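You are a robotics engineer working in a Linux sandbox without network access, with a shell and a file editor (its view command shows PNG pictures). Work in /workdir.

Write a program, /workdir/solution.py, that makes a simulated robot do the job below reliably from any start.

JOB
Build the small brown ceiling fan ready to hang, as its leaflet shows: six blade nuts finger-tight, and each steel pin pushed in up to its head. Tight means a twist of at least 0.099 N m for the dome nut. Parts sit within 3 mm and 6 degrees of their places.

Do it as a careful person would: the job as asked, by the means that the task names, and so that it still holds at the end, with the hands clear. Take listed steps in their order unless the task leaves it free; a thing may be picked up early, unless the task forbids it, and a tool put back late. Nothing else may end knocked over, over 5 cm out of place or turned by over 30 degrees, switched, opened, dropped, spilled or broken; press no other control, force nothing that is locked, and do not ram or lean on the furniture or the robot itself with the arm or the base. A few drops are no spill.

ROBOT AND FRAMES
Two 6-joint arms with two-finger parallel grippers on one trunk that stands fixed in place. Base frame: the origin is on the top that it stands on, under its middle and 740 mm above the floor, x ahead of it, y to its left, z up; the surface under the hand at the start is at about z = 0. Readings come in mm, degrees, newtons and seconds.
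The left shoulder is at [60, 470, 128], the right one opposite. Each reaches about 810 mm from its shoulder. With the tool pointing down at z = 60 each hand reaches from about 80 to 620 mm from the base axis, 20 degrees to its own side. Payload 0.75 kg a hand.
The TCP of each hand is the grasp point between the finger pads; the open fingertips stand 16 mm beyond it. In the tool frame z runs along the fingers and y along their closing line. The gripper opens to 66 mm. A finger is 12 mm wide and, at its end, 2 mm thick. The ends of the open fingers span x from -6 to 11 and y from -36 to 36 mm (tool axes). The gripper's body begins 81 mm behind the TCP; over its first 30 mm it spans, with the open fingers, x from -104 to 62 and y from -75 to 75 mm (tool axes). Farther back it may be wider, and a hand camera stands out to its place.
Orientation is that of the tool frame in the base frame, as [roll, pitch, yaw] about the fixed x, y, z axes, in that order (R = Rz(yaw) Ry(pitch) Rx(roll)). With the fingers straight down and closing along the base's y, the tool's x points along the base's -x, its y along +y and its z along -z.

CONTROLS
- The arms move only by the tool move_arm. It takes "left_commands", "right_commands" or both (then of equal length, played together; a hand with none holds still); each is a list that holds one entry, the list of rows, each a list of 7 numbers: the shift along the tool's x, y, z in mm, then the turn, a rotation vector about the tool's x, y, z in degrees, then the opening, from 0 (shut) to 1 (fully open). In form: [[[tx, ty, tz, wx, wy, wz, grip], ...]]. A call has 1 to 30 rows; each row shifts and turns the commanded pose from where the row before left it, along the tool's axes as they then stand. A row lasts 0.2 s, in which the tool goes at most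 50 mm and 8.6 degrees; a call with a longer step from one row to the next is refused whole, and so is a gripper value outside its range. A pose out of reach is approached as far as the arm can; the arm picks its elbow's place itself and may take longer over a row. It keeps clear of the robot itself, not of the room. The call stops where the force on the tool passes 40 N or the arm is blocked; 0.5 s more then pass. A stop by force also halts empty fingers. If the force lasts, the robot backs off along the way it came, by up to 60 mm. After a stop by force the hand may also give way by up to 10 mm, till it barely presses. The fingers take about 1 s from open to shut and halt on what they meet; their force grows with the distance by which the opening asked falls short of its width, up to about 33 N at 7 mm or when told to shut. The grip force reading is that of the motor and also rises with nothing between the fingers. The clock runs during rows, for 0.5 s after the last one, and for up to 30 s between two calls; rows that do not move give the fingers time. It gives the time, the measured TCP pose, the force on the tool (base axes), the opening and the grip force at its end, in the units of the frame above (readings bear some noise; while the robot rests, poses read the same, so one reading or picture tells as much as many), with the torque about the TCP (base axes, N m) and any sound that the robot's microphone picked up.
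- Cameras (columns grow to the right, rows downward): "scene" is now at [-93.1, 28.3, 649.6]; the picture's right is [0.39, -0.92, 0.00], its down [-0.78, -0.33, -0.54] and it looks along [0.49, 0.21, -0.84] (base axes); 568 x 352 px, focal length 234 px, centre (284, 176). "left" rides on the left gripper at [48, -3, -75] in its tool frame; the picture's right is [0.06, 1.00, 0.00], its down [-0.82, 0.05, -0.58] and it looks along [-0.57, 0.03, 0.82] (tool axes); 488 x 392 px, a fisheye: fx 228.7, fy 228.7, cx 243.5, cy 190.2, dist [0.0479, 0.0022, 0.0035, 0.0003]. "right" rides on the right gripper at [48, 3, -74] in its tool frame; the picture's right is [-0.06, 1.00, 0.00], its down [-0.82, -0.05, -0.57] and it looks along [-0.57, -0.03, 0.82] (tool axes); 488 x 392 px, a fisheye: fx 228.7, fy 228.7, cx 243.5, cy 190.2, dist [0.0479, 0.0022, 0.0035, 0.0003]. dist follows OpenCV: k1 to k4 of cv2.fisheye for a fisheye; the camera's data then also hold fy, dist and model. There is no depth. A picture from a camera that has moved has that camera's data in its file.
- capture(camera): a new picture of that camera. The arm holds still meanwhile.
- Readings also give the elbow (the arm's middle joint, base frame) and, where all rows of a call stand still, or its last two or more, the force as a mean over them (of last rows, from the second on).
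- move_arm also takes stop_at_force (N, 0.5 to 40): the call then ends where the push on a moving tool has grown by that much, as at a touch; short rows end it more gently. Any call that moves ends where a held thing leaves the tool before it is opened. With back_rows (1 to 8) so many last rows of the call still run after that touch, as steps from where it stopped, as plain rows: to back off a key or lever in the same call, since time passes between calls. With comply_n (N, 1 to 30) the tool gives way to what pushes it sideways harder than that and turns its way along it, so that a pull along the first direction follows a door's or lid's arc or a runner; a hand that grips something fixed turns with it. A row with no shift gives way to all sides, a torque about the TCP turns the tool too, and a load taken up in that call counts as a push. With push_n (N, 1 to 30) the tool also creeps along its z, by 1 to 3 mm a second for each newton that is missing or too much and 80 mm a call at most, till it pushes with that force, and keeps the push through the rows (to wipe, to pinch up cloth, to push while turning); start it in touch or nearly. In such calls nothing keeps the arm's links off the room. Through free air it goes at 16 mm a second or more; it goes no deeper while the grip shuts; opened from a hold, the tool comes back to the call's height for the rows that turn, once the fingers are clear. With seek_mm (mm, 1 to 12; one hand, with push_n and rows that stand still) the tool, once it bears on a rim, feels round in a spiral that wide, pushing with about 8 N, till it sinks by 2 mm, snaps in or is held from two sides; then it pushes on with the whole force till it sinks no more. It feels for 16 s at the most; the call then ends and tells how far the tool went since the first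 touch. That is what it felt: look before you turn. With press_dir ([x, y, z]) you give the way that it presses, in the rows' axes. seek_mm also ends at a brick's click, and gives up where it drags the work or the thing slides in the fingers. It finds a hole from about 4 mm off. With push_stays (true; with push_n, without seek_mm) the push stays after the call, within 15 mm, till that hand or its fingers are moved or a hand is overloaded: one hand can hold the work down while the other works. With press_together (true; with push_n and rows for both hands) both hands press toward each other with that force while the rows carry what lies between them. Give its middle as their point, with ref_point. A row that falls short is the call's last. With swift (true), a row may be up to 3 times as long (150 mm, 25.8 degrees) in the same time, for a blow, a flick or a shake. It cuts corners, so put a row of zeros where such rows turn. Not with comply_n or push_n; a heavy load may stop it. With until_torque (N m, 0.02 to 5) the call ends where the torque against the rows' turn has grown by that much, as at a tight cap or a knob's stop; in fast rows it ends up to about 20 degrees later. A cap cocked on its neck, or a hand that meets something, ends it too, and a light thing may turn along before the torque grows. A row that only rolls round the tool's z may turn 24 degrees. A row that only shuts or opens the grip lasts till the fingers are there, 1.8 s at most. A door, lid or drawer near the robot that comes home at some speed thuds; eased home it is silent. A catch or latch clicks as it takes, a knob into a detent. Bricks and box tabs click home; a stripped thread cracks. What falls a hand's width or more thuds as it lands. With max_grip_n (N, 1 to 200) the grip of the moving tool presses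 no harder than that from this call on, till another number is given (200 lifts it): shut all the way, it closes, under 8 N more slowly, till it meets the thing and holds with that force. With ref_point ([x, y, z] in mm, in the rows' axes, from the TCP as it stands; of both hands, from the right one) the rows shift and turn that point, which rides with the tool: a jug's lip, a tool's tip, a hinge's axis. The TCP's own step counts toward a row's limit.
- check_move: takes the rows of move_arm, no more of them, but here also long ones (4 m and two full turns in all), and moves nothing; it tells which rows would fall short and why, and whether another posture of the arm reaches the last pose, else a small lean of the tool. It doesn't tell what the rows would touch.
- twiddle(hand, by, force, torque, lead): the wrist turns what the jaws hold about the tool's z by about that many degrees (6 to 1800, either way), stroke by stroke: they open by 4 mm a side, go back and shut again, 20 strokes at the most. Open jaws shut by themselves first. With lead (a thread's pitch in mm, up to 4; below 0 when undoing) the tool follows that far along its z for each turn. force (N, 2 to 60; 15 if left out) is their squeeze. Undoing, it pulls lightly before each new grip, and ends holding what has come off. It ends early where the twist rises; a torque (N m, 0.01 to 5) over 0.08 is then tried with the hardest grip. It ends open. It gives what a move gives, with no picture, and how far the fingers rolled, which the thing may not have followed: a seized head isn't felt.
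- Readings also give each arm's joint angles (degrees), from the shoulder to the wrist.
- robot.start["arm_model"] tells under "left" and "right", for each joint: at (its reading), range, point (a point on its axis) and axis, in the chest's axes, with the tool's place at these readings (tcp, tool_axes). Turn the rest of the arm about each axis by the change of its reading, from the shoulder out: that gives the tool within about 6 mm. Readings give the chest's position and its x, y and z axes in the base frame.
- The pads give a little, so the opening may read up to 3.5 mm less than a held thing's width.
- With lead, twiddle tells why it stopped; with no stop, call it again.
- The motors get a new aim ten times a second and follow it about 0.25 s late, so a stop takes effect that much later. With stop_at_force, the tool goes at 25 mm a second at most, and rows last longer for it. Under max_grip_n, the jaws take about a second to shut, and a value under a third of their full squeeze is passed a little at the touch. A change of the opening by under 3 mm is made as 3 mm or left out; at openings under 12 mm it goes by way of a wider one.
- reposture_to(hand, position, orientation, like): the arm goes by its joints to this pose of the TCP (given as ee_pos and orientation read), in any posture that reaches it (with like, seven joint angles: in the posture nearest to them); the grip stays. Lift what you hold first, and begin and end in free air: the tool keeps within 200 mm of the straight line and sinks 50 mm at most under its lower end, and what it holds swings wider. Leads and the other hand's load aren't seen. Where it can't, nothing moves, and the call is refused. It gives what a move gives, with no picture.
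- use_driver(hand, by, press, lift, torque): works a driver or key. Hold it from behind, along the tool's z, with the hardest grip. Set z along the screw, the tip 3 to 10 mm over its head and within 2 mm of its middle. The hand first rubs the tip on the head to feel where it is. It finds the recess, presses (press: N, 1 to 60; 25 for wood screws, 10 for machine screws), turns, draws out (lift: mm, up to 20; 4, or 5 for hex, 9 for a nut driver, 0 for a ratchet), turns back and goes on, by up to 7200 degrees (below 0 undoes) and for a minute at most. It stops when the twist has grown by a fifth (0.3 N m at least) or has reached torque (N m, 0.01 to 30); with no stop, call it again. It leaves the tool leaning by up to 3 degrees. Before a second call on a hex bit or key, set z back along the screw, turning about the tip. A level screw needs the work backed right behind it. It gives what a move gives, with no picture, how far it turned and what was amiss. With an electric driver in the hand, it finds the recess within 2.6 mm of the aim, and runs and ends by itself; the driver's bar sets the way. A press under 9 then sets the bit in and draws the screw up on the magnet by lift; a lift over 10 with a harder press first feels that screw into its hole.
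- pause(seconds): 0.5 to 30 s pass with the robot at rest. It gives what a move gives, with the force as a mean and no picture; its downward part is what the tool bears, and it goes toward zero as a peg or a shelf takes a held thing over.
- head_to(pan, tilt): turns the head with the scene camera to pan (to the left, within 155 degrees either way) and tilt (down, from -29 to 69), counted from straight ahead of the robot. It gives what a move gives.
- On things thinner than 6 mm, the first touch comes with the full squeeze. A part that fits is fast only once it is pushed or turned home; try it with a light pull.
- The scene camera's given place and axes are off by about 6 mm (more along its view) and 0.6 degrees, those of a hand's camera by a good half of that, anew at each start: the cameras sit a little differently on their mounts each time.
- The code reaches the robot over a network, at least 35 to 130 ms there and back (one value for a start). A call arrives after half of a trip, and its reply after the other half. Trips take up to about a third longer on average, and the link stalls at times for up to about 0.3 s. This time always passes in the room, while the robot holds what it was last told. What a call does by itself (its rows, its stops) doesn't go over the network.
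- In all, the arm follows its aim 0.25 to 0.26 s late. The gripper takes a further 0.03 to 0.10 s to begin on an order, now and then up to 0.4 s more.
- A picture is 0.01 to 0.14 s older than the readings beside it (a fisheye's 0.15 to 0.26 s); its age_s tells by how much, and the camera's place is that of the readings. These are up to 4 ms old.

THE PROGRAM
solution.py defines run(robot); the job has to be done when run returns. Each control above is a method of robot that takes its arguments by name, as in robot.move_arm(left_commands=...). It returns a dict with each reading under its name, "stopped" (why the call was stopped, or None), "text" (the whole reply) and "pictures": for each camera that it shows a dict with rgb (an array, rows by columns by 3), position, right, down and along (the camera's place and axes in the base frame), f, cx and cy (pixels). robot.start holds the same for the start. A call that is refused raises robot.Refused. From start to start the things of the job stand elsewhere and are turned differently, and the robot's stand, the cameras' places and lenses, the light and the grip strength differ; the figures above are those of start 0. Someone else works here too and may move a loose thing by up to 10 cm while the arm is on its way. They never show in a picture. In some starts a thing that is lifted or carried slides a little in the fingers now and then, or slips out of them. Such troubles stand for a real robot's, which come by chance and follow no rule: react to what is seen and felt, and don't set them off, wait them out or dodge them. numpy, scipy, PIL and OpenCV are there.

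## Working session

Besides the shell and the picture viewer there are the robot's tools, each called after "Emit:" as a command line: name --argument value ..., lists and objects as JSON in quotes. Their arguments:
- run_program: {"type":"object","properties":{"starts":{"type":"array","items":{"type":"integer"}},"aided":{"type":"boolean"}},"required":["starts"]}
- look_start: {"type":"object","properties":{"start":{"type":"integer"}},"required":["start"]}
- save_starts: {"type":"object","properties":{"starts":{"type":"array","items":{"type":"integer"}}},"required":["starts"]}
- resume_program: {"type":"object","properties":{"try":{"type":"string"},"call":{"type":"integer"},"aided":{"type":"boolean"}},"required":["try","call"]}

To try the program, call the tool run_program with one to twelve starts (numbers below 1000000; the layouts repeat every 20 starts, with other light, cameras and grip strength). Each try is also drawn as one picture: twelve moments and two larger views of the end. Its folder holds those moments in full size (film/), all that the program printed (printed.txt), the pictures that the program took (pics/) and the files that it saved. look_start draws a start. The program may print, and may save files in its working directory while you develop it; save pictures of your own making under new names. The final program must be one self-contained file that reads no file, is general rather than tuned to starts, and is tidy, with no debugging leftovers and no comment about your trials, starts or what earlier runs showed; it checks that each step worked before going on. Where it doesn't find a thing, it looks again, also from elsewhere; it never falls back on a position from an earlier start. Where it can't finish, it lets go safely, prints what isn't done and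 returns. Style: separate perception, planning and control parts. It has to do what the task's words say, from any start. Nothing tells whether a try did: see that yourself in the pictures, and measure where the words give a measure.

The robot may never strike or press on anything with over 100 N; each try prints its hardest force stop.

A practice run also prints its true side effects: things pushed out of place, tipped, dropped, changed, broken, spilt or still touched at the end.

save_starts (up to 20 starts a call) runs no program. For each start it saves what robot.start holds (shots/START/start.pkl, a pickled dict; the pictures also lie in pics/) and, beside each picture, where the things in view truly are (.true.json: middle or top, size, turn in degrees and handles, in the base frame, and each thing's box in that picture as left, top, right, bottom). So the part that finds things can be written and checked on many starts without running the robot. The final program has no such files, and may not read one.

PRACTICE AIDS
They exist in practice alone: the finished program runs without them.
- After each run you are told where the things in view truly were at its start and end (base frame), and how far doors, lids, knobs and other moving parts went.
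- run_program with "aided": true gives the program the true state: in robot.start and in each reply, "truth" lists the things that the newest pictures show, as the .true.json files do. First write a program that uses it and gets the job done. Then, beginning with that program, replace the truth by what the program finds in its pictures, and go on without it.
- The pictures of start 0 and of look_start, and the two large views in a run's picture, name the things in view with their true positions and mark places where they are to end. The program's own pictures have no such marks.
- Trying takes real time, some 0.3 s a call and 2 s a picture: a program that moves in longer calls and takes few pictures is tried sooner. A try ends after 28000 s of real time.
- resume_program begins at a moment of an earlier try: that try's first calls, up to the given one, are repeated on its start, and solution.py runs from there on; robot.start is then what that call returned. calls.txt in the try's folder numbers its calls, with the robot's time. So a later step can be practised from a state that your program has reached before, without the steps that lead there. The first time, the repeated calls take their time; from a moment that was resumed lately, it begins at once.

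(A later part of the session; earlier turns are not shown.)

```bash
cd /workdir; cat src/k_job.py
```

```text
# ======================================================================================
# The job: the leaflet's steps, each checked before the next
# ======================================================================================

STROKE, PITCH, NUT_OPENING, LIGHT_GRIP = 300.0, 1.25, 25.0, 6
LEAST_TWIST, AIMED_TWIST = 0.135, 0.17
MAST = [Lump(drum((46, 95), (46, 230)), 100), Lump(drum((20, 230), (20, 335)), 100)]


class Fetching(Handling):
    """Gets parts into the left hand, and moves those aside that would be in the way or out of its reach."""

    def __init__(self, robot):
        super().__init__(robot)
        self.open_joints, self.berth = [joint for joint, _ in BLADE_JOINTS], []

    def persist(self, step, *arguments, tries=9):
        """Do a step, and after a trouble clear up and do it again."""
        for attempt in range(tries):
            try:
                while self.lost:
                    thing = self.lost.pop()
                    self.search(thing.kind, thing.middle)
                return step(*arguments)
            except (Trouble, self.robot.Refused) as trouble:
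                print(f"trouble: {trouble}")
                if attempt == tries - 1:
                    raise Trouble(str(trouble))
                if isinstance(trouble, Missing):
                    self.forget(trouble.thing)
                for arm in (self.left, self.right):
                    if not arm.at_home:
                        self.withdraw(arm)

    def shadow(self, joints, droops=(0, 10)):
        """The lumps that blades will fill, level or drooping, with some room round them."""
        poses = [self.motor.T @ joint.seat @ shift(2, y) @ turn(y=droop)
                 for joint in joints for y in (-3, 3) for droop in droops]
        return [(lump, T) for T in poses for lump in BLADE.lumps]

    def outlook(self, kind, joints):
        """What may stand in the hand's way by the time a part is wanted: some blades, and the parts on the rod."""
        mast = [(lump, self.motor.T) for lump in MAST if kind not in (BLADE, NUT, ROD)]
        return mast + (self.shadow(joints, [0]) if kind is not BLADE else [])

    def plan(self, arm, thing, ends):
        start = Place(thing.T, thing.kind.period)
        return plan_transfer(arm.planner, thing.kind, start, ends, self.room.obstacles([thing]), arm.q)

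    def holds(self, thing, obstacles):
        """Pairs of an arm and a stance in which it can take a part."""
        return ((arm, s) for arm in (self.left, self.right) for s in ways_to_take(arm.planner, thing, obstacles, arm.q))

    def handy(self, kind, spot, obstacles):
        """Whether the left hand could take a part from a spot in a good grasp for mounting it."""
        grasps = [grasp for grasp in GRASPS[kind] if grasp.mounts and grasp.cost < 0.4]
        return any(stances_at(self.left.planner, kind, [Place(spot.T, kind.period)], obstacles, self.left.q, grasps))

    def choose_berth(self):
        """Pick the spot at which the right hand can lay a blade down for the left one."""
        room, fan = self.room, self.shadow(self.open_joints)
        lumps = room.fixtures + room.boards + room.holders + lumps_of([self.motor]) + fan
        right, obstacles, self.berth = self.right, Obstacles(lumps), room.fixtures
        for spot in itertools.islice(free_spots(BLADE, np.eye(4), lumps, self.motor.T[:3, 3] * (0.5, 0, 0)), 30):
            if (best_stance(right.planner, BLADE, [spot], GRASPS[BLADE][0], obstacles, right.q)
                    and self.handy(BLADE, spot, obstacles)):
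                self.berth = [(lump, spot.T) for lump in BLADE.lumps]
                return

    def move_to(self, thing, holds, spots):
        """Take a part to the first of the spots that one of the holds allows. Tells whether there was one."""
        obstacles = self.room.obstacles([thing])
        for spot in spots if holds else ():
            options = [(first.cost + last.cost + 2 * (arm is self.right), arm) for arm, first in holds
                       for last in stances_at(arm.planner, thing.kind, [spot], obstacles, arm.q, [first.grasp])]
            if options:
                self.relocate(min(options, key=lambda option: option[0])[1], thing, spot)
                return True
        return False

    def park(self, thing, depth=0):
        """Move a part to a free spot from which the left arm can take it, and stand it up if it has fallen.

        A fallen part may have to be turned round as it lies first, or what keeps the hands off it moved away.
        """
        room, kind, arm = self.room, thing.kind, self.left
        holds = list(self.holds(thing, room.obstacles([thing])))
        lumps = self.taken_room(thing) + lumps_of([thing] if kind is not BLADE else [])
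        later = room.obstacles([thing], self.outlook(kind, self.open_joints))
        best, *fallen = bare_rests(kind)

        def handy_spots():
            spots = itertools.islice(free_spots(kind, best, lumps, thing.T[:3, 3]), 40)
            return (spot for spot in spots if self.handy(kind, spot, later))

        if self.move_to(thing, holds, handy_spots()):
            return
        if holds and fallen and tilt_of(thing.T) > 30:
            grasps = [s.grasp for s in stances_at(arm.planner, kind, list(handy_spots()), later, arm.q)]
            rest = min(fallen, key=lambda T: np.abs(np.abs(T[2, :3]) - np.abs(thing.T[2, :3])).sum())
            spots = itertools.islice(free_spots(kind, rest, lumps, thing.T[:3, 3]), 250)
            if self.move_to(thing, holds, (spot for spot in spots
                                           if any(stances_at(arm.planner, kind, [spot], later, arm.q, grasps)))):
                return
        others = sorted((t for t in room.loose() if t is not thing), key=lambda t: distance(t.T, thing.T))
        for rank, other in enumerate(others if depth < 2 else []):
            if holds:
                hinders = kind is BLADE and other.kind is not BLADE and Obstacles(self.berth).gap_to(other) < 12
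            else:
                hinders = rank < 5 and any(self.holds(thing, room.obstacles([thing, other])))
            if hinders:
                return self.park(other, depth + 1)
        raise Trouble(f"no way to move the {kind.name} aside")

    def taken_room(self, thing):
        """The lumps among which a part has to be laid down. The berth is kept for blades that are out of reach."""
        room = self.room
        berth = self.berth if thing.kind is not BLADE and room.loose(BLADE) else []
        return (room.fixtures + room.boards + room.holders + lumps_of(room.others(thing))
                + self.shadow(self.open_joints) + berth)

    def relocate(self, arm, thing, spot):
        if arm is self.right:
            self.call_right_arm()
        plan = self.plan(arm, thing, [spot])
        if not plan:
            raise Trouble(f"no way to move the {thing.kind.name} aside")
        self.take(arm, thing, plan[0])
        self.put(arm, plan[1])
        self.go_home(self.right)

    def put_down(self, arm):
        """Lay whatever a hand holds on a free spot."""
        room, thing = self.room, arm.hold.thing
        lumps, obstacles = self.taken_room(thing), room.obstacles([thing])
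        for rest in bare_rests(thing.kind):
            for spot in itertools.islice(free_spots(thing.kind, rest, lumps, thing.T[:3, 3]), 60):
                stance = best_stance(arm.planner, thing.kind, [spot], arm.hold.grasp, obstacles, arm.q)
                if stance:
                    return self.put(arm, stance)
        raise Trouble(f"no room to put the {thing.kind.name} down")

    def empty_hands(self):
        for arm in (self.right, self.left):
            if arm.hold:
                self.put_down(arm)
            self.go_home(self.right)

    def clear_for(self, joint):
        """Move aside what a blade would cover."""
        self.empty_hands()
        room, shadow = self.room, Obstacles(self.shadow([joint]))

        def covered(thing):
            gap = shadow.gap_to(thing)
            later = room.obstacles(room.loose(), self.outlook(thing.kind, [joint]))
            return gap < 8 or gap < 120 and not any(ways_to_take(self.left.planner, thing, later, self.left.q))

        for _ in range(len(room.things)):
            thing = next((t for t in room.loose() if t.kind is not BLADE and covered(t)), None)
            if not thing:
                return
            self.park(thing)

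    def fetch(self, joint, host):
        """Take a part for a joint. Gives its seat in the host's frame, turned as the hand can best reach it."""
        arm, kind, ends = self.left, joint.kind, [joint.place(host)]

        def turned_seat(stance):
            return joint.seat @ pose(R=(inv(ends[0].T) @ stance.T)[:3, :3])

        if arm.hold and arm.hold.thing.kind is kind and arm.hold.grasp.mounts:
            stance = best_stance(arm.planner, kind, ends, arm.hold.grasp, self.room.obstacles([arm.hold.thing]), arm.q)
            if stance:
                return turned_seat(stance)
        self.empty_hands()
        for _ in range(5):
            things = self.room.loose(kind) or self.search(kind)
            if not things:
                raise Trouble(f"no {kind.name} is to be found")
            covered = Obstacles(self.shadow(self.open_joints) or self.room.fixtures)
            things.sort(key=lambda t: covered.gap_to(t) if kind is NUT else np.linalg.norm(t.middle - arm.chain.shoulder))
            for thing in things:
                if kind is ROD and tilt_of(thing.T) < 10:
                    self.find_holes(thing)
                plan = self.plan(arm, thing, ends)
                if plan:
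                    self.take(arm, thing, plan[0])
                    return turned_seat(plan[1])
            self.park(things[0])
        raise Trouble(f"no way to fetch the {kind.name}")

    def find_holes(self, rod):
        """Look at the standing rod from several sides to tell which way its cross holes run."""
        views = [self.look_at(self.left, apply(rod.T, (0, 0, 60)), 150, ranked(yaw, 45)) for yaw in (-125, -65)]
        rod.T = drilled(rod.T, ROD_BORES, [view for view in views if view], range(0, 180, 2))


class Assembly(Fetching):
    """Builds the fan."""

    def __init__(self, robot):
        super().__init__(robot)
        self.seated, self.done, self.friction = {}, [], [0.065]

    def host_of(self, joint):
        return next(t for t in self.room.things if t.fitted and t.kind is joint.host)

    def seat(self, joint, thing, proud=0.0):
        """Count a part as one of the fan's."""
        host, A = self.host_of(joint), carried(inv(joint.seat))
        thing.T = host.T @ moved(joint.seat, proud * joint.way)
        thing.fitted, thing.play = True, joint.play + A @ host.play @ A.T
        self.seated[joint] = thing

    def measure(self, joint, view, seen):
        """Where a part sits, from its seat on the host as seen and in the seat's axes; None if it does not show."""
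        thing, seat, way = self.seated[joint], seen @ joint.seat, joint.seat[:3, :3].T @ joint.way
        near, far = (joint.play + np.diag(np.r_[s * way, 0, 0, spin * (joint.period == 180)] ** 2)
                     for s, spin in ((1.5, 2), (8, 12)))
        guess = seat @ inv(self.host_of(joint).T @ joint.seat) @ thing.T
        found = fit_near_or_far(thing.kind.mesh, guess, near, far, view, blockers_of(self.room.others(thing)))
        return difference(seat, found.T) if convincing(found, thing.kind) else None

    def inspect(self, joint):
        """Measure a part, from further sides if need be. One that shows from none counts as missing."""
        arm, host = self.left, self.host_of(joint)
        for side in (joint.side, (-40, 45), (-100, 30)):
            target = apply(host.T @ joint.seat, (0, 0, 12))
            view = self.look_at(arm, target, 130, ranked(*side)) if side else arm.look()
            off = view and self.measure(joint, view, self.see_host(host, view))
            if off is not None:
                return off
        raise Missing(self.seated.pop(joint))

    def reseat(self, joint, off, short=-2.5):
        """Take hold of a part that sits proud or turned, and bring it that near to its seat."""
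        arm, thing, host = self.left, self.seated[joint], self.host_of(joint)
        thing.T = nudged(host.T @ joint.seat, off)
        place, obstacles = joint.place(host, 3), self.room.obstacles([thing])
        place.T = thing.T
        stances = [best_stance(arm.planner, thing.kind, [place], grasp, obstacles, arm.q, carrying=False)
                   for grasp in GRASPS[thing.kind] if grasp.mounts]
        if not any(stances):
            raise Trouble(f"the {thing.kind.name} cannot be reached to set it right")
        stance = min(filter(None, stances), key=lambda s: s.cost + s.grasp.cost)
        goal = host.T @ joint.seat @ inv(thing.T) @ stance.T
        self.take(arm, thing, stance)
        try:
            arm.line(pose(thing.T[:3, 3], goal[:3, :3]) @ inv(arm.hold.T), 3, touching=True)
            self.advance(arm, goal, unit(place.way), short)
        finally:
            self.let_go(arm)
            self.seat(joint, thing, max(short, 0))

    def bring(self, joint):
        """Fetch a part and put it on. One that slips from the fingers on the way in may have dropped into place."""
        arm, host = self.left, self.host_of(joint)
        seat = self.fetch(joint, host)
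        thing = arm.hold.thing
        try:
            (self.insert_pin if joint.kind is PIN else self.insert)(arm, joint, host, seat)
        except Missing:
            if np.linalg.norm((thing.T - host.T @ seat)[:3, 3]) > joint.depth + 1:
                raise
        self.let_go(arm)
        self.seat(joint, thing, joint.depth - PIN_INSIDE if joint.kind is PIN else 0)

    def set_right(self, joint):
        for _ in range(4):
            off = self.inspect(joint)
            proud = joint.seat[:3, :3] @ off[:3] @ joint.way
            if proud < {BLADE: 5.5, REEL: 3.5}.get(joint.kind, 2.5) and (joint.period != 180 or abs(off[5]) < 6):
                return
            self.reseat(joint, off)
        raise Trouble(f"the {joint.kind.name} does not sit in its place")

    def pinch(self, bore, attitude, edge):
        """Close the fingertips on a pin's head and on the far side of its host. Gives the opening that is left.

        The far finger stays where it is and backs the host, so the fan is not pushed over.
        """
        arm = self.left
        tool = pinching(bore, attitude, edge, PINCH_WIDE)
        arm.line(tool @ shift(z=-8), 8)
        arm.settle(tool @ shift(z=-8), FINGERTIP * EZ, -tool[:3, 2], 1.0)
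        arm.line(tool, 3)
        arm.settle(tool, FINGERTIP * EZ, bore[:3, 1], 0.7, slack=0.5)
        for width in np.arange(FULL_OPENING - 7, PINCHED - 5, -5):
            arm.grip = width / FULL_OPENING
            arm.line(pinching(bore, attitude, edge, max(width - 2, PINCHED)), 3, touching=True, max_grip_n=200)
            if arm.width > width + 2.5:
                break
        width = arm.open_to(arm.width - 6)
        arm.open_to(width + 18)
        arm.line(arm.tool @ shift(z=-APPROACH), 8)
        return width

    def press_home(self, joint):
        """Pinch a pin in. The fingertips must take its head but let its point pass, which the opening shows."""
        arm, pin, host = self.left, self.seated[joint], self.host_of(joint)
        height, edge = shift(z=joint.seat[2, 3]), PINCH_EDGE
        for _ in range(5):
            attitude = pinch_attitude(arm.planner, host.T @ height, self.room.obstacles([pin]))
            arm.grip = 1.0
            self.go_to(arm, pinching(host.T @ height, attitude, edge + APPROACH, PINCH_WIDE))
            view = arm.look()
            seen = self.see_host(host, view)
            off = self.measure(joint, view, seen)
            if off is not None and -off[2] > 21:
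                self.reseat(joint, off, 10)
                continue
            bore = pose((seen @ height)[:3, 3], host.T[:3, :3])
            if off is not None:
                head = apply(inv(bore) @ seen @ joint.seat, off[:3])
                bore = bore @ turn(z=np.clip(heading(head) - 90, -15, 15))
            width = self.pinch(bore, attitude, edge)
            if PINCHED - 3.5 < width < PINCHED + 1.1:
                return self.seat(joint, pin)
            if width < PINCHED and off is None:
                self.inspect(joint)
            edge += 2 * np.sign(width - PINCHED)
        raise Trouble("the pin does not go in up to its head")

    def mount(self, joint):
        if joint not in self.seated:
            self.bring(joint)
        (self.press_home if joint.kind is PIN else self.set_right)(joint)

    def set_nut(self, joint, goal):
        """Lower the held nut onto its stud, anew where the hand has strayed on the way down."""
        arm = self.left
        for _ in range(4):
            self.poise(arm, goal, (joint.depth + 2.5) * EZ, joint.tip, 0.55)
            self.advance(arm, goal, EZ, joint.depth - 4.5)
            if np.linalg.norm((arm.hold.thing.T - goal)[:2, 3]) < 1.2:
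                return

    def turn_in(self, joint):
        """Give the held nut a first turn, seen from two opposite sides. Gives its place from its seat."""
        arm, nut, views = self.left, self.left.hold.thing, []
        for angle in (STROKE - 180, 180):
            arm.roll(angle, max_grip_n=LIGHT_GRIP)
            view = arm.look()
            self.see_held(arm, view)
            to_motor = inv(self.see_fan(view))
            view.T = to_motor @ view.T
            views.append(view)
        blockers = apply(inv(self.motor.T), blockers_of(self.room.others(nut)))
        found = fit(NUT.mesh, [on_table(to_motor @ nut.T, 1.2, 2, 1.5, 1.5)], views, blockers)
        return (found.T - joint.seat)[:3, 3]

    def start_nut(self, joint):
        """Set a nut on its stud with the wrist wound back, and see that it takes to the thread."""
        arm, motor = self.left, self.motor
        seat = self.fetch(joint, motor)
        nut = arm.hold.thing
        seat = seat @ turn(z=arm.chain.solve(motor.T @ seat @ inv(arm.hold.T))[5] + STROKE / 2)
        for attempt in range(4):
            goal = self.align(arm, motor, seat, joint.peek) @ seat
            if (np.abs(arm.hold.slid) > (2, 2, 3.5, 6, 6, 20)).any():
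                break
            self.set_nut(joint, goal)
            off = self.turn_in(joint)
            if off[2] < joint.depth - 0.8 + 0.2 * attempt and np.linalg.norm(off[:2]) < 1.3 + 0.15 * attempt:
                arm.carry(None)
                self.seat(joint, nut, joint.depth - 3)
                return arm.relax()
            arm.roll(-STROKE - 15)
            arm.open_to(0, max_grip_n=SQUEEZE[NUT])
            self.back_off(arm, joint, goal, EZ)
        self.put_down(arm)
        raise Trouble("the nut does not take to its stud")

    def sight_nut(self, joint):
        """Look at a nut from between the open fingers. Gives its seat, turned as the nut is, and its height over it."""
        arm, nut = self.left, self.seated[joint]
        over = pose(nut.T[:3, 3] + (FINGERTIP + 8) * EZ, pointing())
        if distance(arm.tool, over) > 15:
            over = over @ turn(z=-STROKE / 2 - arm.chain.solve(over)[5])
            arm.grip = NUT_OPENING / FULL_OPENING
            self.go_to(arm, moved(over, APPROACH * EZ))
            arm.line(moved(over, 6 * EZ), 8)
        arm.roll(-STROKE / 2 - arm.q[5], NUT_OPENING, rest=1)
        view = arm.look()
        seat = self.see_fan(view) @ joint.seat
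        height = (nut.T - self.motor.T @ joint.seat)[2, 3]
        guesses = [on_table(moved(seat, height * EZ) @ turn(z=yaw), 0.5, 6, 2.0, 0.5) for yaw in range(0, 60, 15)]
        found = fit(NUT.mesh, guesses, [view], blockers_of(self.room.others(nut)))
        if not convincing(found, NUT) or found.contrast < 0.25:
            raise Missing(self.seated.pop(joint))
        height = max(0.0, (found.T - seat)[2, 3])
        nut.T = moved(self.motor.T @ joint.seat, height * EZ)
        return pose((*found.T[:2, 3], seat[2, 3]), level(found.T)[:3, :3]), height

    def close_in(self, seat, tips, pad):
        """Bring the open fingers beside a nut's flats, with their tips that high over the seat."""
        arm = self.left
        yaw = heading(-arm.tool[:3, 0])
        yaw += wrap(heading(seat[:3, 0]) - yaw, NUT.period) if pad else 0
        tool = pose(apply(seat, tips * EZ), pointing(yaw)) @ shift(-pad, 0, -FINGERTIP)
        if pad:
            arm.line(moved(tool, 2.5 * EZ), 3)
        arm.settle(tool, FINGERTIP * EZ, EZ, 0.7, slack=0.3)
        arm.relax()

    def run_down(self, joint, seat, height):
        """Give a nut some long, light strokes. Tells whether it has met the blade."""
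        arm, nut = self.left, self.seated[joint]
        self.close_in(seat, max(height + 1.7, 4.9), 0)
        for stroke in range(3):
            if stroke:
                arm.roll(-STROKE / 2 - arm.q[5], NUT_OPENING - 4)
                self.friction.append(-arm.twist)
            pace = dict(rate=24, until_torque=0.08) if height > 3 else dict(rate=12, until_torque=0.04)
            stopped = arm.roll(STROKE / 2 - arm.q[5], 0, max_grip_n=LIGHT_GRIP, **pace)
            height = max(0.0, height - PITCH * (arm.q[5] + STROKE / 2) / 360)
            nut.T = moved(self.motor.T @ joint.seat, height * EZ)
            if stopped:
                return True
        return False

    def tighten(self, joint, seat):
        """Grip a nut hard and turn it in small steps. Tells whether it became tight."""
        arm, nut = self.left, self.seated[joint]
        self.close_in(seat, 2.8, 4)
        width, twists = arm.open_to(0, max_grip_n=200), [0.0, 0.0]
        for _ in range(18):
            arm.roll(2.5, rest=2)
            twists.append(arm.twist - np.median(self.friction))
            width = min(width, arm.width)
            if np.mean(twists[-3:]) > AIMED_TWIST or arm.width > width + 0.7:
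                break
        nut.T = pose((self.motor.T @ joint.seat)[:3, 3], level(arm.tool)[:3, :3])
        arm.relax()
        arm.open_to(NUT_OPENING)
        return np.convolve(twists, np.ones(3) / 3, "valid").max() > LEAST_TWIST

    def screw_on(self, joint):
        if joint not in self.seated:
            self.start_nut(joint)
        arm, met = self.left, self.seated[joint].firm
        for _ in range(12):
            seat, height = self.sight_nut(joint)
            if met and height < 3 and self.tighten(joint, seat):
                self.seated[joint].firm = True
                return arm.line(moved(arm.tool, APPROACH * EZ), 9)
            met = self.run_down(joint, seat, height)
        raise Trouble("the nut does not become tight")

    def check_blade(self, joint):
        """See that a blade lies level under its nuts."""
        blade, seat = self.seated[joint], self.motor.T @ joint.seat
        view = self.look_at(self.left, apply(seat, (60, 0, 0)), 220, ranked(heading(seat[:3, 0]) + 90, 15))
        seen = self.see_fan(view) @ joint.seat
        found = fit(BLADE.mesh, [(seen, joint.play)], [view], blockers_of(self.room.others(blade)))
        off = difference(seen, found.T)
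        if not convincing(found, BLADE) or np.linalg.norm(off[3:]) > 5:
            raise Trouble("the blade does not lie level")
        blade.T, blade.firm = nudged(self.motor.T @ joint.seat, off), True

    def fix_blade(self, joint, nuts):
        self.persist(self.clear_for, joint)
        self.persist(self.mount, joint)
        self.open_joints.remove(joint)
        blade = self.seated[joint]
        blade.T = blade.T @ shift(x=14) @ turn(y=9) @ shift(x=-14)
        for nut in nuts + nuts[:1]:
            self.persist(self.screw_on, nut)
            self.seat(joint, blade)
        self.persist(self.check_blade, joint)
        self.done += [joint, *nuts]

    def check_pins(self, first, second):
        """Work on one of the shackle's pins may have eased the other out. Press each again while it stands proud."""
        self.mount(first)
        for joint in (second, first) * 2:
            if -self.inspect(joint)[2] < 1.2:
                return
            self.mount(joint)

    def build(self):
        self.persist(self.survey, tries=3)
        self.choose_berth()
        for joint, nuts in BLADE_JOINTS:
            self.fix_blade(joint, nuts)
        for joint in HANGER_JOINTS:
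            self.persist(self.mount, joint)
            self.done.append(joint)
        self.persist(self.check_pins, HANGER_JOINTS[-3], HANGER_JOINTS[-1], tries=3)

    def finish(self):
        """Leave the hands empty and clear of the work."""
        for step in (self.empty_hands, lambda: self.go_home(self.left)):
            try:
                self.persist(step, tries=2)
            except Trouble as trouble:
                print(f"could not clear the hands: {trouble}")


def run(robot):
    job = Assembly(robot)
    try:
        job.build()
    except Trouble as trouble:
        joints = [j for joint, nuts in BLADE_JOINTS for j in (joint, *nuts)] + HANGER_JOINTS
        print(f"Stopped, as {trouble}. Not done:", ", ".join(j.kind.name for j in joints if j not in job.done))
    job.finish()
```

```bash
cd /workdir; cat src/h_control.py src/i_survey.py
```

```text
# ======================================================================================
# Control of one arm
# ======================================================================================

class Arm:
    """Moves an arm by its calibrated pose, and takes its pictures.

    Weight and friction hold each joint until its aim is some way ahead of it. The arm keeps that lead in its commands,
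    on the side toward which the joint is to go. What its model lacks, as under a load, it learns as a bias.
    """

    FRICTION, FRICTION_PER_NM = np.array([0.14, 0.22, 0.42, 0.15, 0.21, 0.18]), np.array([0, 0.06, 0, 0, 0, 0])
    SAG, SAG_PER_NM = np.array([0, 0.18, 0, 0, 0, 0]), np.array([0, 0.09, 0.1, 0.6, 0.33, 0])
    SCATTER, WRIST_STIFFNESS = 0.14, 0.135

    def __init__(self, robot, side):
        self.robot, self.side = robot, side
        self.chain = Chain(robot.start, side)
        picture = robot.start["pictures"][side]
        self.calibration = Calibration(self.chain, inv(read_pose(robot.start, side)) @ given_pose(picture))
        self.planner = Planner(self.calibration)
        self.tint = View(picture, given_pose(picture)).table_colour()
        self.grip = 1.0
        self.carry(None)
        self.note(robot.start)
        self.guess_aim()
        self.home = self.q.copy()

    def carry(self, hold):
        self.hold, self.bias = hold, np.zeros(6)
        self.doubt = np.full(6, 0.1 if hold is None else 0.5 if hold.thing.kind is ROD else 0.15) ** 2

    def note(self, reply):
        self.reply = reply
        joints = self.chain.angles(reply[self.side + "_joint angles"])
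        self.q = self.chain.solve(read_pose(reply, self.side), joints)
        if self.q is None:
            self.q = joints
        self.width = reply[self.side + "_gripper_width"]

    @property
    def tool(self):
        return self.calibration.tool(self.q)

    @property
    def at_home(self):
        return np.abs(self.q - self.home).max() < 5

    def lead(self, q, sides=0):
        loads = self.chain.loads(q)
        friction = self.FRICTION + self.FRICTION_PER_NM * np.abs(loads)
        return sides * friction - self.SAG - self.SAG_PER_NM * loads + self.bias

    def guess_aim(self):
        """The robot has set the aim itself, to where the arm was."""
        self.aim, self.sure = self.q + np.clip(0, self.lead(self.q, -1), self.lead(self.q, 1)), False

    def fix_aim(self):
        """Give the guessed aim as a pose, so that the steps of later rows add to a known one."""
        T = self.chain.tool(self.aim)
        angles = Rotation.from_matrix(T[:3, :3]).as_euler("xyz", degrees=True)
        with contextlib.suppress(self.robot.Refused):
            self.note(self.robot.reposture_to(hand=self.side, position=T[:3, 3].tolist(), orientation=angles.tolist(),
                                              like=self.chain.readings(self.aim)))
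            self.sure = not self.reply["stopped"]

    def view_of(self, picture, q, width):
        tool = self.calibration.tool(q)
        view = View(picture, tool @ self.calibration.mount(), self.tint)
        view.mask_fingers(tool, width)
        view.shot = picture, q, width
        return view

    def look(self):
        return self.view_of(self.robot.capture(camera=self.side)["pictures"][self.side], self.q, self.width)

    def send(self, aims, rest=2, **options):
        """Command the aims in turn, one row each; tells whether the arm was stopped on the way."""
        rows, ends, last = [], [], self.chain.tool(self.aim)
        for aim in list(aims) + [aims[-1] if len(aims) else self.aim] * rest:
            goal = self.chain.tool(aim)
            step = difference(last, goal)
            n = int(max(np.linalg.norm(step[:3]) / 48, np.linalg.norm(step[3:]) / 8.4)) + 1
            parts = [blend(last, goal, k / n) for k in range(n + 1)]
            rows += [[*map(float, difference(a, b)), float(self.grip)] for a, b in zip(parts, parts[1:])]
            ends += [aim] * n
            last = goal
        for k in range(0, len(rows), 30):
            self.note(self.robot.move_arm(**{self.side + "_commands": [rows[k:k + 30]]}, **options))
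            self.aim = ends[k:k + 30][-1]
            if self.reply["stopped"] or any("out of reach" in key for key in self.reply):
                self.guess_aim()
                return True
        return False

    def follow(self, path, rest=1, touching=False, **options):
        """Go through postures. Unless the hand may be touching something, a stop is a trouble."""
        path = np.vstack([self.q, path])
        spans = np.ptp(path, axis=0)
        due, sides, aims = path[0], np.zeros(6), []
        for q in path[1:]:
            moving = (np.abs(q - due) > 0.02) & (spans > 0.12)
            sides = np.where(moving, np.sign(q - due), sides)
            if not aims:
                aims.append(due + self.lead(due, sides))
            due = np.where(moving, q, due)
            aims.append(due + self.lead(due, sides))
        stopped = self.send(aims, rest, **options)
        if stopped and not touching:
            raise Trouble(f"the {self.side} arm was stopped: {self.reply['stopped'] or 'out of reach'}")
        if not touching:
            self.learn(due - self.q, spans)
        return stopped

    def learn(self, short, spans):
        """Adjust the bias of the joints that moved by how far they fell short."""
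        moved_, noise = spans > 0.25, (1.2 * self.SCATTER) ** 2
        self.doubt = self.doubt + 0.02 ** 2 + min(0.002 * spans.max(), 0.1) ** 2
        self.doubt = np.where(moved_, np.maximum(self.doubt, short ** 2 / 6 - noise), self.doubt)
        gain = moved_ * self.doubt / (self.doubt + noise)
        self.bias, self.doubt = np.clip(self.bias + gain * short, -1.5, 1.5), (1 - gain) * self.doubt

    def travel(self, route):
        if not self.sure:
            self.fix_aim()
        for a, b in zip(route, route[1:]):
            tools = [self.chain.tool(q) for q in np.linspace(a, b, 9)]
            steps = np.array([difference(A, B) for A, B in zip(tools, tools[1:])])
            rows = 8 * max(np.linalg.norm(steps[:, :3], axis=1).max() / 40,
                           np.linalg.norm(steps[:, 3:], axis=1).max() / 7.8)
            self.follow([a + (b - a) * s for s in eased(rows)], rest=1 if b is route[-1] else 0)

    def postures(self, goal, step):
        start, q, path = self.tool, self.q, []
        for s in eased(max(distance(start, goal) / step, np.linalg.norm(difference(start, goal)[3:]) / 4)):
            q = self.calibration.solve(blend(start, goal, s), q)
            if q is None:
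                raise Trouble("a pose is out of reach")
            path.append(q)
        return path

    def line(self, goal, step=12.0, **options):
        return self.follow(self.postures(goal, step), **options)

    def settle(self, goal, point, away, within=0.5, slack=0.7, tries=7):
        """Bring a point that rides with the tool to its place, with some slack along the way away from it."""
        weights = np.diag([1, 1, 1, 0.8, 0.8, 0.5])
        weights[:3, :3] -= slack * np.outer(unit(away), unit(away))

        def miss(q):
            T = self.calibration.tool(q)
            return weights @ np.r_[apply(goal, point) - apply(T, point), rotvec(goal[:3, :3] @ T[:3, :3].T)]

        error = np.zeros(6)
        for k in range(tries):
            before, error = error, miss(self.q)
            off = np.linalg.norm(error[:3])
            if off < within * (1 + 0.15 * k) and np.linalg.norm(error[3:]) < 0.4 + within:
                break
            if k > 1 and off > 3.5 and before[:3] @ error[:3] > 3.5 ** 2:
                raise Trouble(f"the {self.side} hand is held back")
            J = np.array([(error - miss(self.q + step)) / 0.01 for step in 0.01 * np.eye(6)]).T
            self.follow([self.q + self.cheapest_step(J, error)])
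        return np.linalg.norm(miss(self.q)[:3])

    def cheapest_step(self, J, error):
        """The joints' step against an error. A joint stays put if its friction would add more error than it saves."""
        best = (np.inf, None)
        for chosen in list(itertools.product((False, True), repeat=6))[1:]:
            k, step = np.array(chosen), np.zeros(6)
            step[k] = np.linalg.solve(J[:, k].T @ J[:, k] + 0.01 * np.eye(k.sum()), J[:, k].T @ error)
            cost = ((error - J @ step) ** 2).sum() + ((J[:, k] * self.SCATTER) ** 2).sum()
            best = min(best, (cost, step), key=lambda pair: pair[0])
        return best[1]

    def relax(self):
        """Stop pressing: aim at where the arm is."""
        self.send([self.q + self.lead(self.q)], rest=0)

    def roll(self, angle, width=None, rate=24.0, rest=0, **options):
        """Turn the last joint alone, after setting the fingers. Tells whether it was stopped."""
        rows, n = [], int(abs(angle) / rate) + 1
        if width is not None:
            self.grip = width / FULL_OPENING
            rows.append([0.0] * 6 + [self.grip])
        rows += [[0.0] * 5 + [float(angle / n), self.grip]] * n + [[0.0] * 6 + [self.grip]] * rest
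        self.note(self.robot.move_arm(**{self.side + "_commands": [rows]}, **options))
        self.aim = self.aim + angle * np.eye(6)[5]
        if self.reply["stopped"]:
            self.guess_aim()
        return bool(self.reply["stopped"])

    @property
    def twist(self):
        """The torque with which the last joint drives, friction included, in N m."""
        return self.WRIST_STIFFNESS * (self.aim[5] - self.q[5])

    def open_to(self, width, **options):
        self.grip = float(np.clip(width / FULL_OPENING, 0, 1))
        self.send([], rest=1, **options)
        return self.width


def eased(rows):
    """Fractions of a way, one for each row, that start and end gently."""
    n = int(np.ceil(rows))
    speeds = np.ones(max(n, 1)) if n < 4 else np.r_[0.35, 0.7, np.ones(n - 2), 0.65, 0.3]
    return np.cumsum(speeds) / speeds.sum()


# ======================================================================================
# The job: first getting to know the table and the arms
# ======================================================================================

# Yaw, lean and distance of the views of a landmark; and places of the table, from the motor, with those of their views
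ROUND_THE_MOTOR = ((-40, 0, 300), (80, 0, 260), (20, 30, 290), (0, 45, 300), (-60, 30, 230), (-100, 45, 290),
                   (-140, 15, 260), (-180, 0, 240))
FROM_THE_RIGHT = ((40, 0, 300), (-40, 15, 250), (40, 30, 260), (100, 30, 280), (140, 0, 220))
OVER_THE_TABLE = ((100, 40, 220, -160, 15), (90, -70, 230, -120, 15), (0, -260, 310, -80, 30), (-130, -130, 280, -80, 15),
                  (130, -80, 240, -40, 15), (160, 50, 230, -20, 15), (150, 180, 230, -20, 15), (10, 150, 230, -20, 15),
                  (-110, 210, 260, -60, 0), (100, 270, 230, -100, 30), (40, 290, 260, 40, 30))
UNSEEN = [(Lump(brick((130, 560), (-500, 540), (0, 75)), 200), np.eye(4))]


def ranked(yaw, lean, yaws=range(-180, 180, 20), leans=(0, 15, 30, 45)):
    """Tool attitudes in the order of their nearness to the wanted one."""
    return sorted(itertools.product(yaws, leans), key=lambda a: abs(wrap(a[0] - yaw)) + 2.5 * abs(a[1] - lean))


class Workshop:
    """The two arms and what they know of the table."""

    def __init__(self, robot):
        self.robot = robot
        self.left, self.right = Arm(robot, "left"), Arm(robot, "right")
        self.room = Room([arm.chain.shoulder for arm in (self.left, self.right)])
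        self.motor, self.glances, self.lost = None, 0, []

    def move(self, arm, q, extra=()):
        """Take an arm to a posture along a free route."""
        obstacles = self.room.obstacles([arm.hold and arm.hold.thing], extra)
        width = arm.width if arm.hold else max(arm.width, arm.grip * FULL_OPENING)
        arm.travel(arm.planner.route(arm.q, q, obstacles, width, arm.hold and arm.hold.skin))

    def go_home(self, arm):
        if not arm.at_home:
            self.move(arm, arm.home)

    def look_at(self, arm, target, reach, attitudes, extra=()):
        """A picture of a place from the first attitude that can be had, or None."""
        obstacles = self.room.obstacles(extra=extra)
        for further in (0, 50, -50, 110):
            for q in arm.planner.vantages(target, reach + further, attitudes, obstacles, arm.width):
                self.move(arm, q, extra=extra)
                return arm.look()
        return None

    def find_fingers(self, arm):
        picture = self.robot.start["pictures"][arm.side]
        for _ in range(3):
            found = fit_fingers(picture, arm.calibration.given_mount, arm.tint)
            if found.support > 0.8:
                return arm.calibration.see_fingers(found)
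            arm.open_to(FULL_OPENING)
            arm.line(arm.tool @ turn(z=25))
            picture = arm.look().shot[0]

    def sight_landmark(self, arm, view, kind):
        """Improve an arm's calibration by a picture of its landmark."""
        calibration, q = arm.calibration, view.shot[1]
        found = fit(kind.mesh, [(calibration.landmark(), 2 * calibration.doubt(q))], [view], keep=3)
        if found.support > 0.55 and found.count > 120:
            calibration.see_landmark(q, view.T, found)

    def overview(self):
        """Find the motor and the boards behind the parts with the head's camera."""
        picture = self.robot.start["pictures"]["scene"]
        for pan in (10, 35, -15, None):
            view = View(picture, given_pose(picture))
            found = detect(MOTOR, [view], [], 1)
            if found:
                self.motor = Thing(MOTOR, level(found[0].T))
                self.motor.fitted = self.motor.firm = True
                self.room.things.append(self.motor)
                return view
            if pan is not None:
                self.robot.head_to(pan=pan, tilt=55)
                picture = self.robot.capture(camera="scene")["pictures"]["scene"]
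        raise Trouble("the motor is not to be seen")

    def survey(self):
        arm, room = self.left, self.room
        room.things, room.holders, room.boards = [], [], []
        scene = self.overview()
        unknown = UNSEEN + [(lump, shift(-20)) for lump, _ in find_backdrop(scene)]
        unknown += [(Lump(drum((45, -20), (45, 215)), 100), found.T) for found in detect(ROD, [scene], [self.motor], 2)]
        views = self.calibrate(arm, self.motor, ROUND_THE_MOTOR, unknown)
        self.motor.T = drilled(arm.calibration.landmark(), SPINDLE_BORES, views, (0, 120, 240))
        for x, y, reach, yaw, lean in OVER_THE_TABLE:
            views.append(self.look_at(arm, self.motor.T[:3, 3] + (x, y, 0), reach, ranked(yaw, lean), unknown))
        views = [view for view in views if view]
        for kind, count in KIT.items():
            if kind.paint != BROWN and not room.boards:
                room.boards = find_backdrop(self.trued(scene))
            self.admit(kind, detect(kind, views, room.things, count, fixtures=room.fixtures + room.boards))
        for kind, count in KIT.items():
            while len(room.loose(kind)) < count and self.search(kind):
                pass
        return views

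    def trued(self, view):
        """The head's view, with its pose set right by the things that are known."""
        whole = sum((t.kind.mesh.at(t.T) for t in self.room.things), Mesh())
        error = fit(whole, [(np.eye(4), spread([6, 6, 12, 1, 1, 1], view.T, np.eye(4)))], [view])
        view.T = inv(error.T) @ view.T
        return view

    def calibrate(self, arm, landmark, sides, unknown):
        """Find an arm's errors by looking at a thing from several sides. Gives the views."""
        self.find_fingers(arm)
        arm.calibration.anchor, views = landmark.T, []
        target = apply(landmark.T, landmark.kind.core.mean(0))
        for yaw, lean, reach in sides:
            view = self.look_at(arm, target, reach, ranked(yaw, lean), unknown)
            if view:
                self.sight_landmark(arm, view, landmark.kind)
                views.append(view)
        if len(arm.calibration.sightings) < 0.6 * len(sides):
            raise Trouble(f"the {arm.side} hand's camera does not make out the {landmark.kind.name}")
        return [arm.view_of(*view.shot) for view in views]

    def call_right_arm(self):
        """Calibrate the right arm on the blade that lies nearest to it, or else on the motor."""
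        arm, calibration = self.right, self.right.calibration
        self.go_home(self.left)
        if not calibration.sightings:
            landmark = min(self.room.loose(BLADE) + [self.motor], key=lambda t: t.T[1, 3])
            try:
                self.calibrate(arm, landmark, FROM_THE_RIGHT, UNSEEN)
            except Trouble:
                calibration.sightings.clear()
                raise
            calibration.base = landmark.T @ inv(calibration.landmark()) @ calibration.base
            if landmark is not self.motor:
                self.true_heading(arm, landmark.middle)

    def true_heading(self, arm, about):
        """Turn an arm's frame about a known point until it has the motor in the right direction."""
        motor = self.motor
        view = self.look_at(arm, motor.middle, 260, ranked(60, 30), UNSEEN)
        found = view and fit(MOTOR.mesh, [on_table(motor.T, 5, 2, 1.5)], [view], blockers_of(self.room.others(motor)), 3)
        if found and convincing(found, MOTOR):
            yaw = wrap(heading(motor.T[:3, 3] - about) - heading(found.T[:3, 3] - about))
            arm.calibration.base = turned(arm.calibration.base, yaw, about)

    def glance(self, spot, reach, lean, unseen):
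        """A picture of a spot, from a new side each time, by the arm on whose side it lies. It comes in a list."""
        arm = self.right if spot[1] < -170 else self.left
        if arm is self.right:
            self.call_right_arm()
        else:
            self.go_home(self.right)
        self.glances, arm.grip = self.glances + 1, arm.grip if arm.hold else 1.0
        view = self.look_at(arm, spot, reach, ranked(137.5 * self.glances, lean), unseen)
        return [view] if view else []

    def search(self, kind, near=None):
        """Look for a part that is missing: first round the place where it was, then all over the table."""
        room, views, phantoms, unseen = self.room, [], [], UNSEEN
        spots = [self.motor.T[:3, 3] + (x, y, 0) for x, y, *_ in OVER_THE_TABLE + ((0, -430),)]
        if near is not None:
            spots = [near * (1, 1, 0)] * 2 + sorted(spots, key=lambda spot: np.linalg.norm(spot - near))
            unseen = unseen + [(Lump(drum((120, 0), (120, 2 * kind.radius + 15)), 100), pose(spots[0]))]
        for spot in spots:
            fresh = self.glance(spot, 270, 15, unseen)
            views += fresh
            if fresh and len(views) > 1:
                area = around(spot, 120 + kind.radius)
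                for guess in detect(kind, views[-3:], room.things + phantoms, 2, area, room.fixtures + room.boards, True):
                    found = self.confirm(kind, guess.T, fresh)
                    if found:
                        return self.admit(kind, found, near is not None)
                    phantoms.append(Thing(kind, guess.T))
        return []

    def confirm(self, kind, T, views):
        """Make sure of a part, and of the way it lies, from close by."""
        room, middle = self.room, apply(T, kind.middle)
        unseen = [(Lump(drum((kind.radius, 0), (kind.radius, middle[2] + kind.radius)), 100), shift(*middle[:2]))]
        for _ in range(3):
            views = views + self.glance(middle, 130 + 1.5 * kind.radius, 20, unseen)
        found = detect(kind, views, room.things, 1, around(middle, 15 + 1.3 * kind.radius), room.fixtures, True)
        return [f for f in found if f.count > 80 and f.support > 0.6 * kind.clarity]

    def admit(self, kind, results, confirmed=False):
        things = [Thing(kind, found.T, confirmed) for found in results]
        self.room.things += things
        self.room.holders += [lump for found in results for lump in found.holder]
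        return things
```

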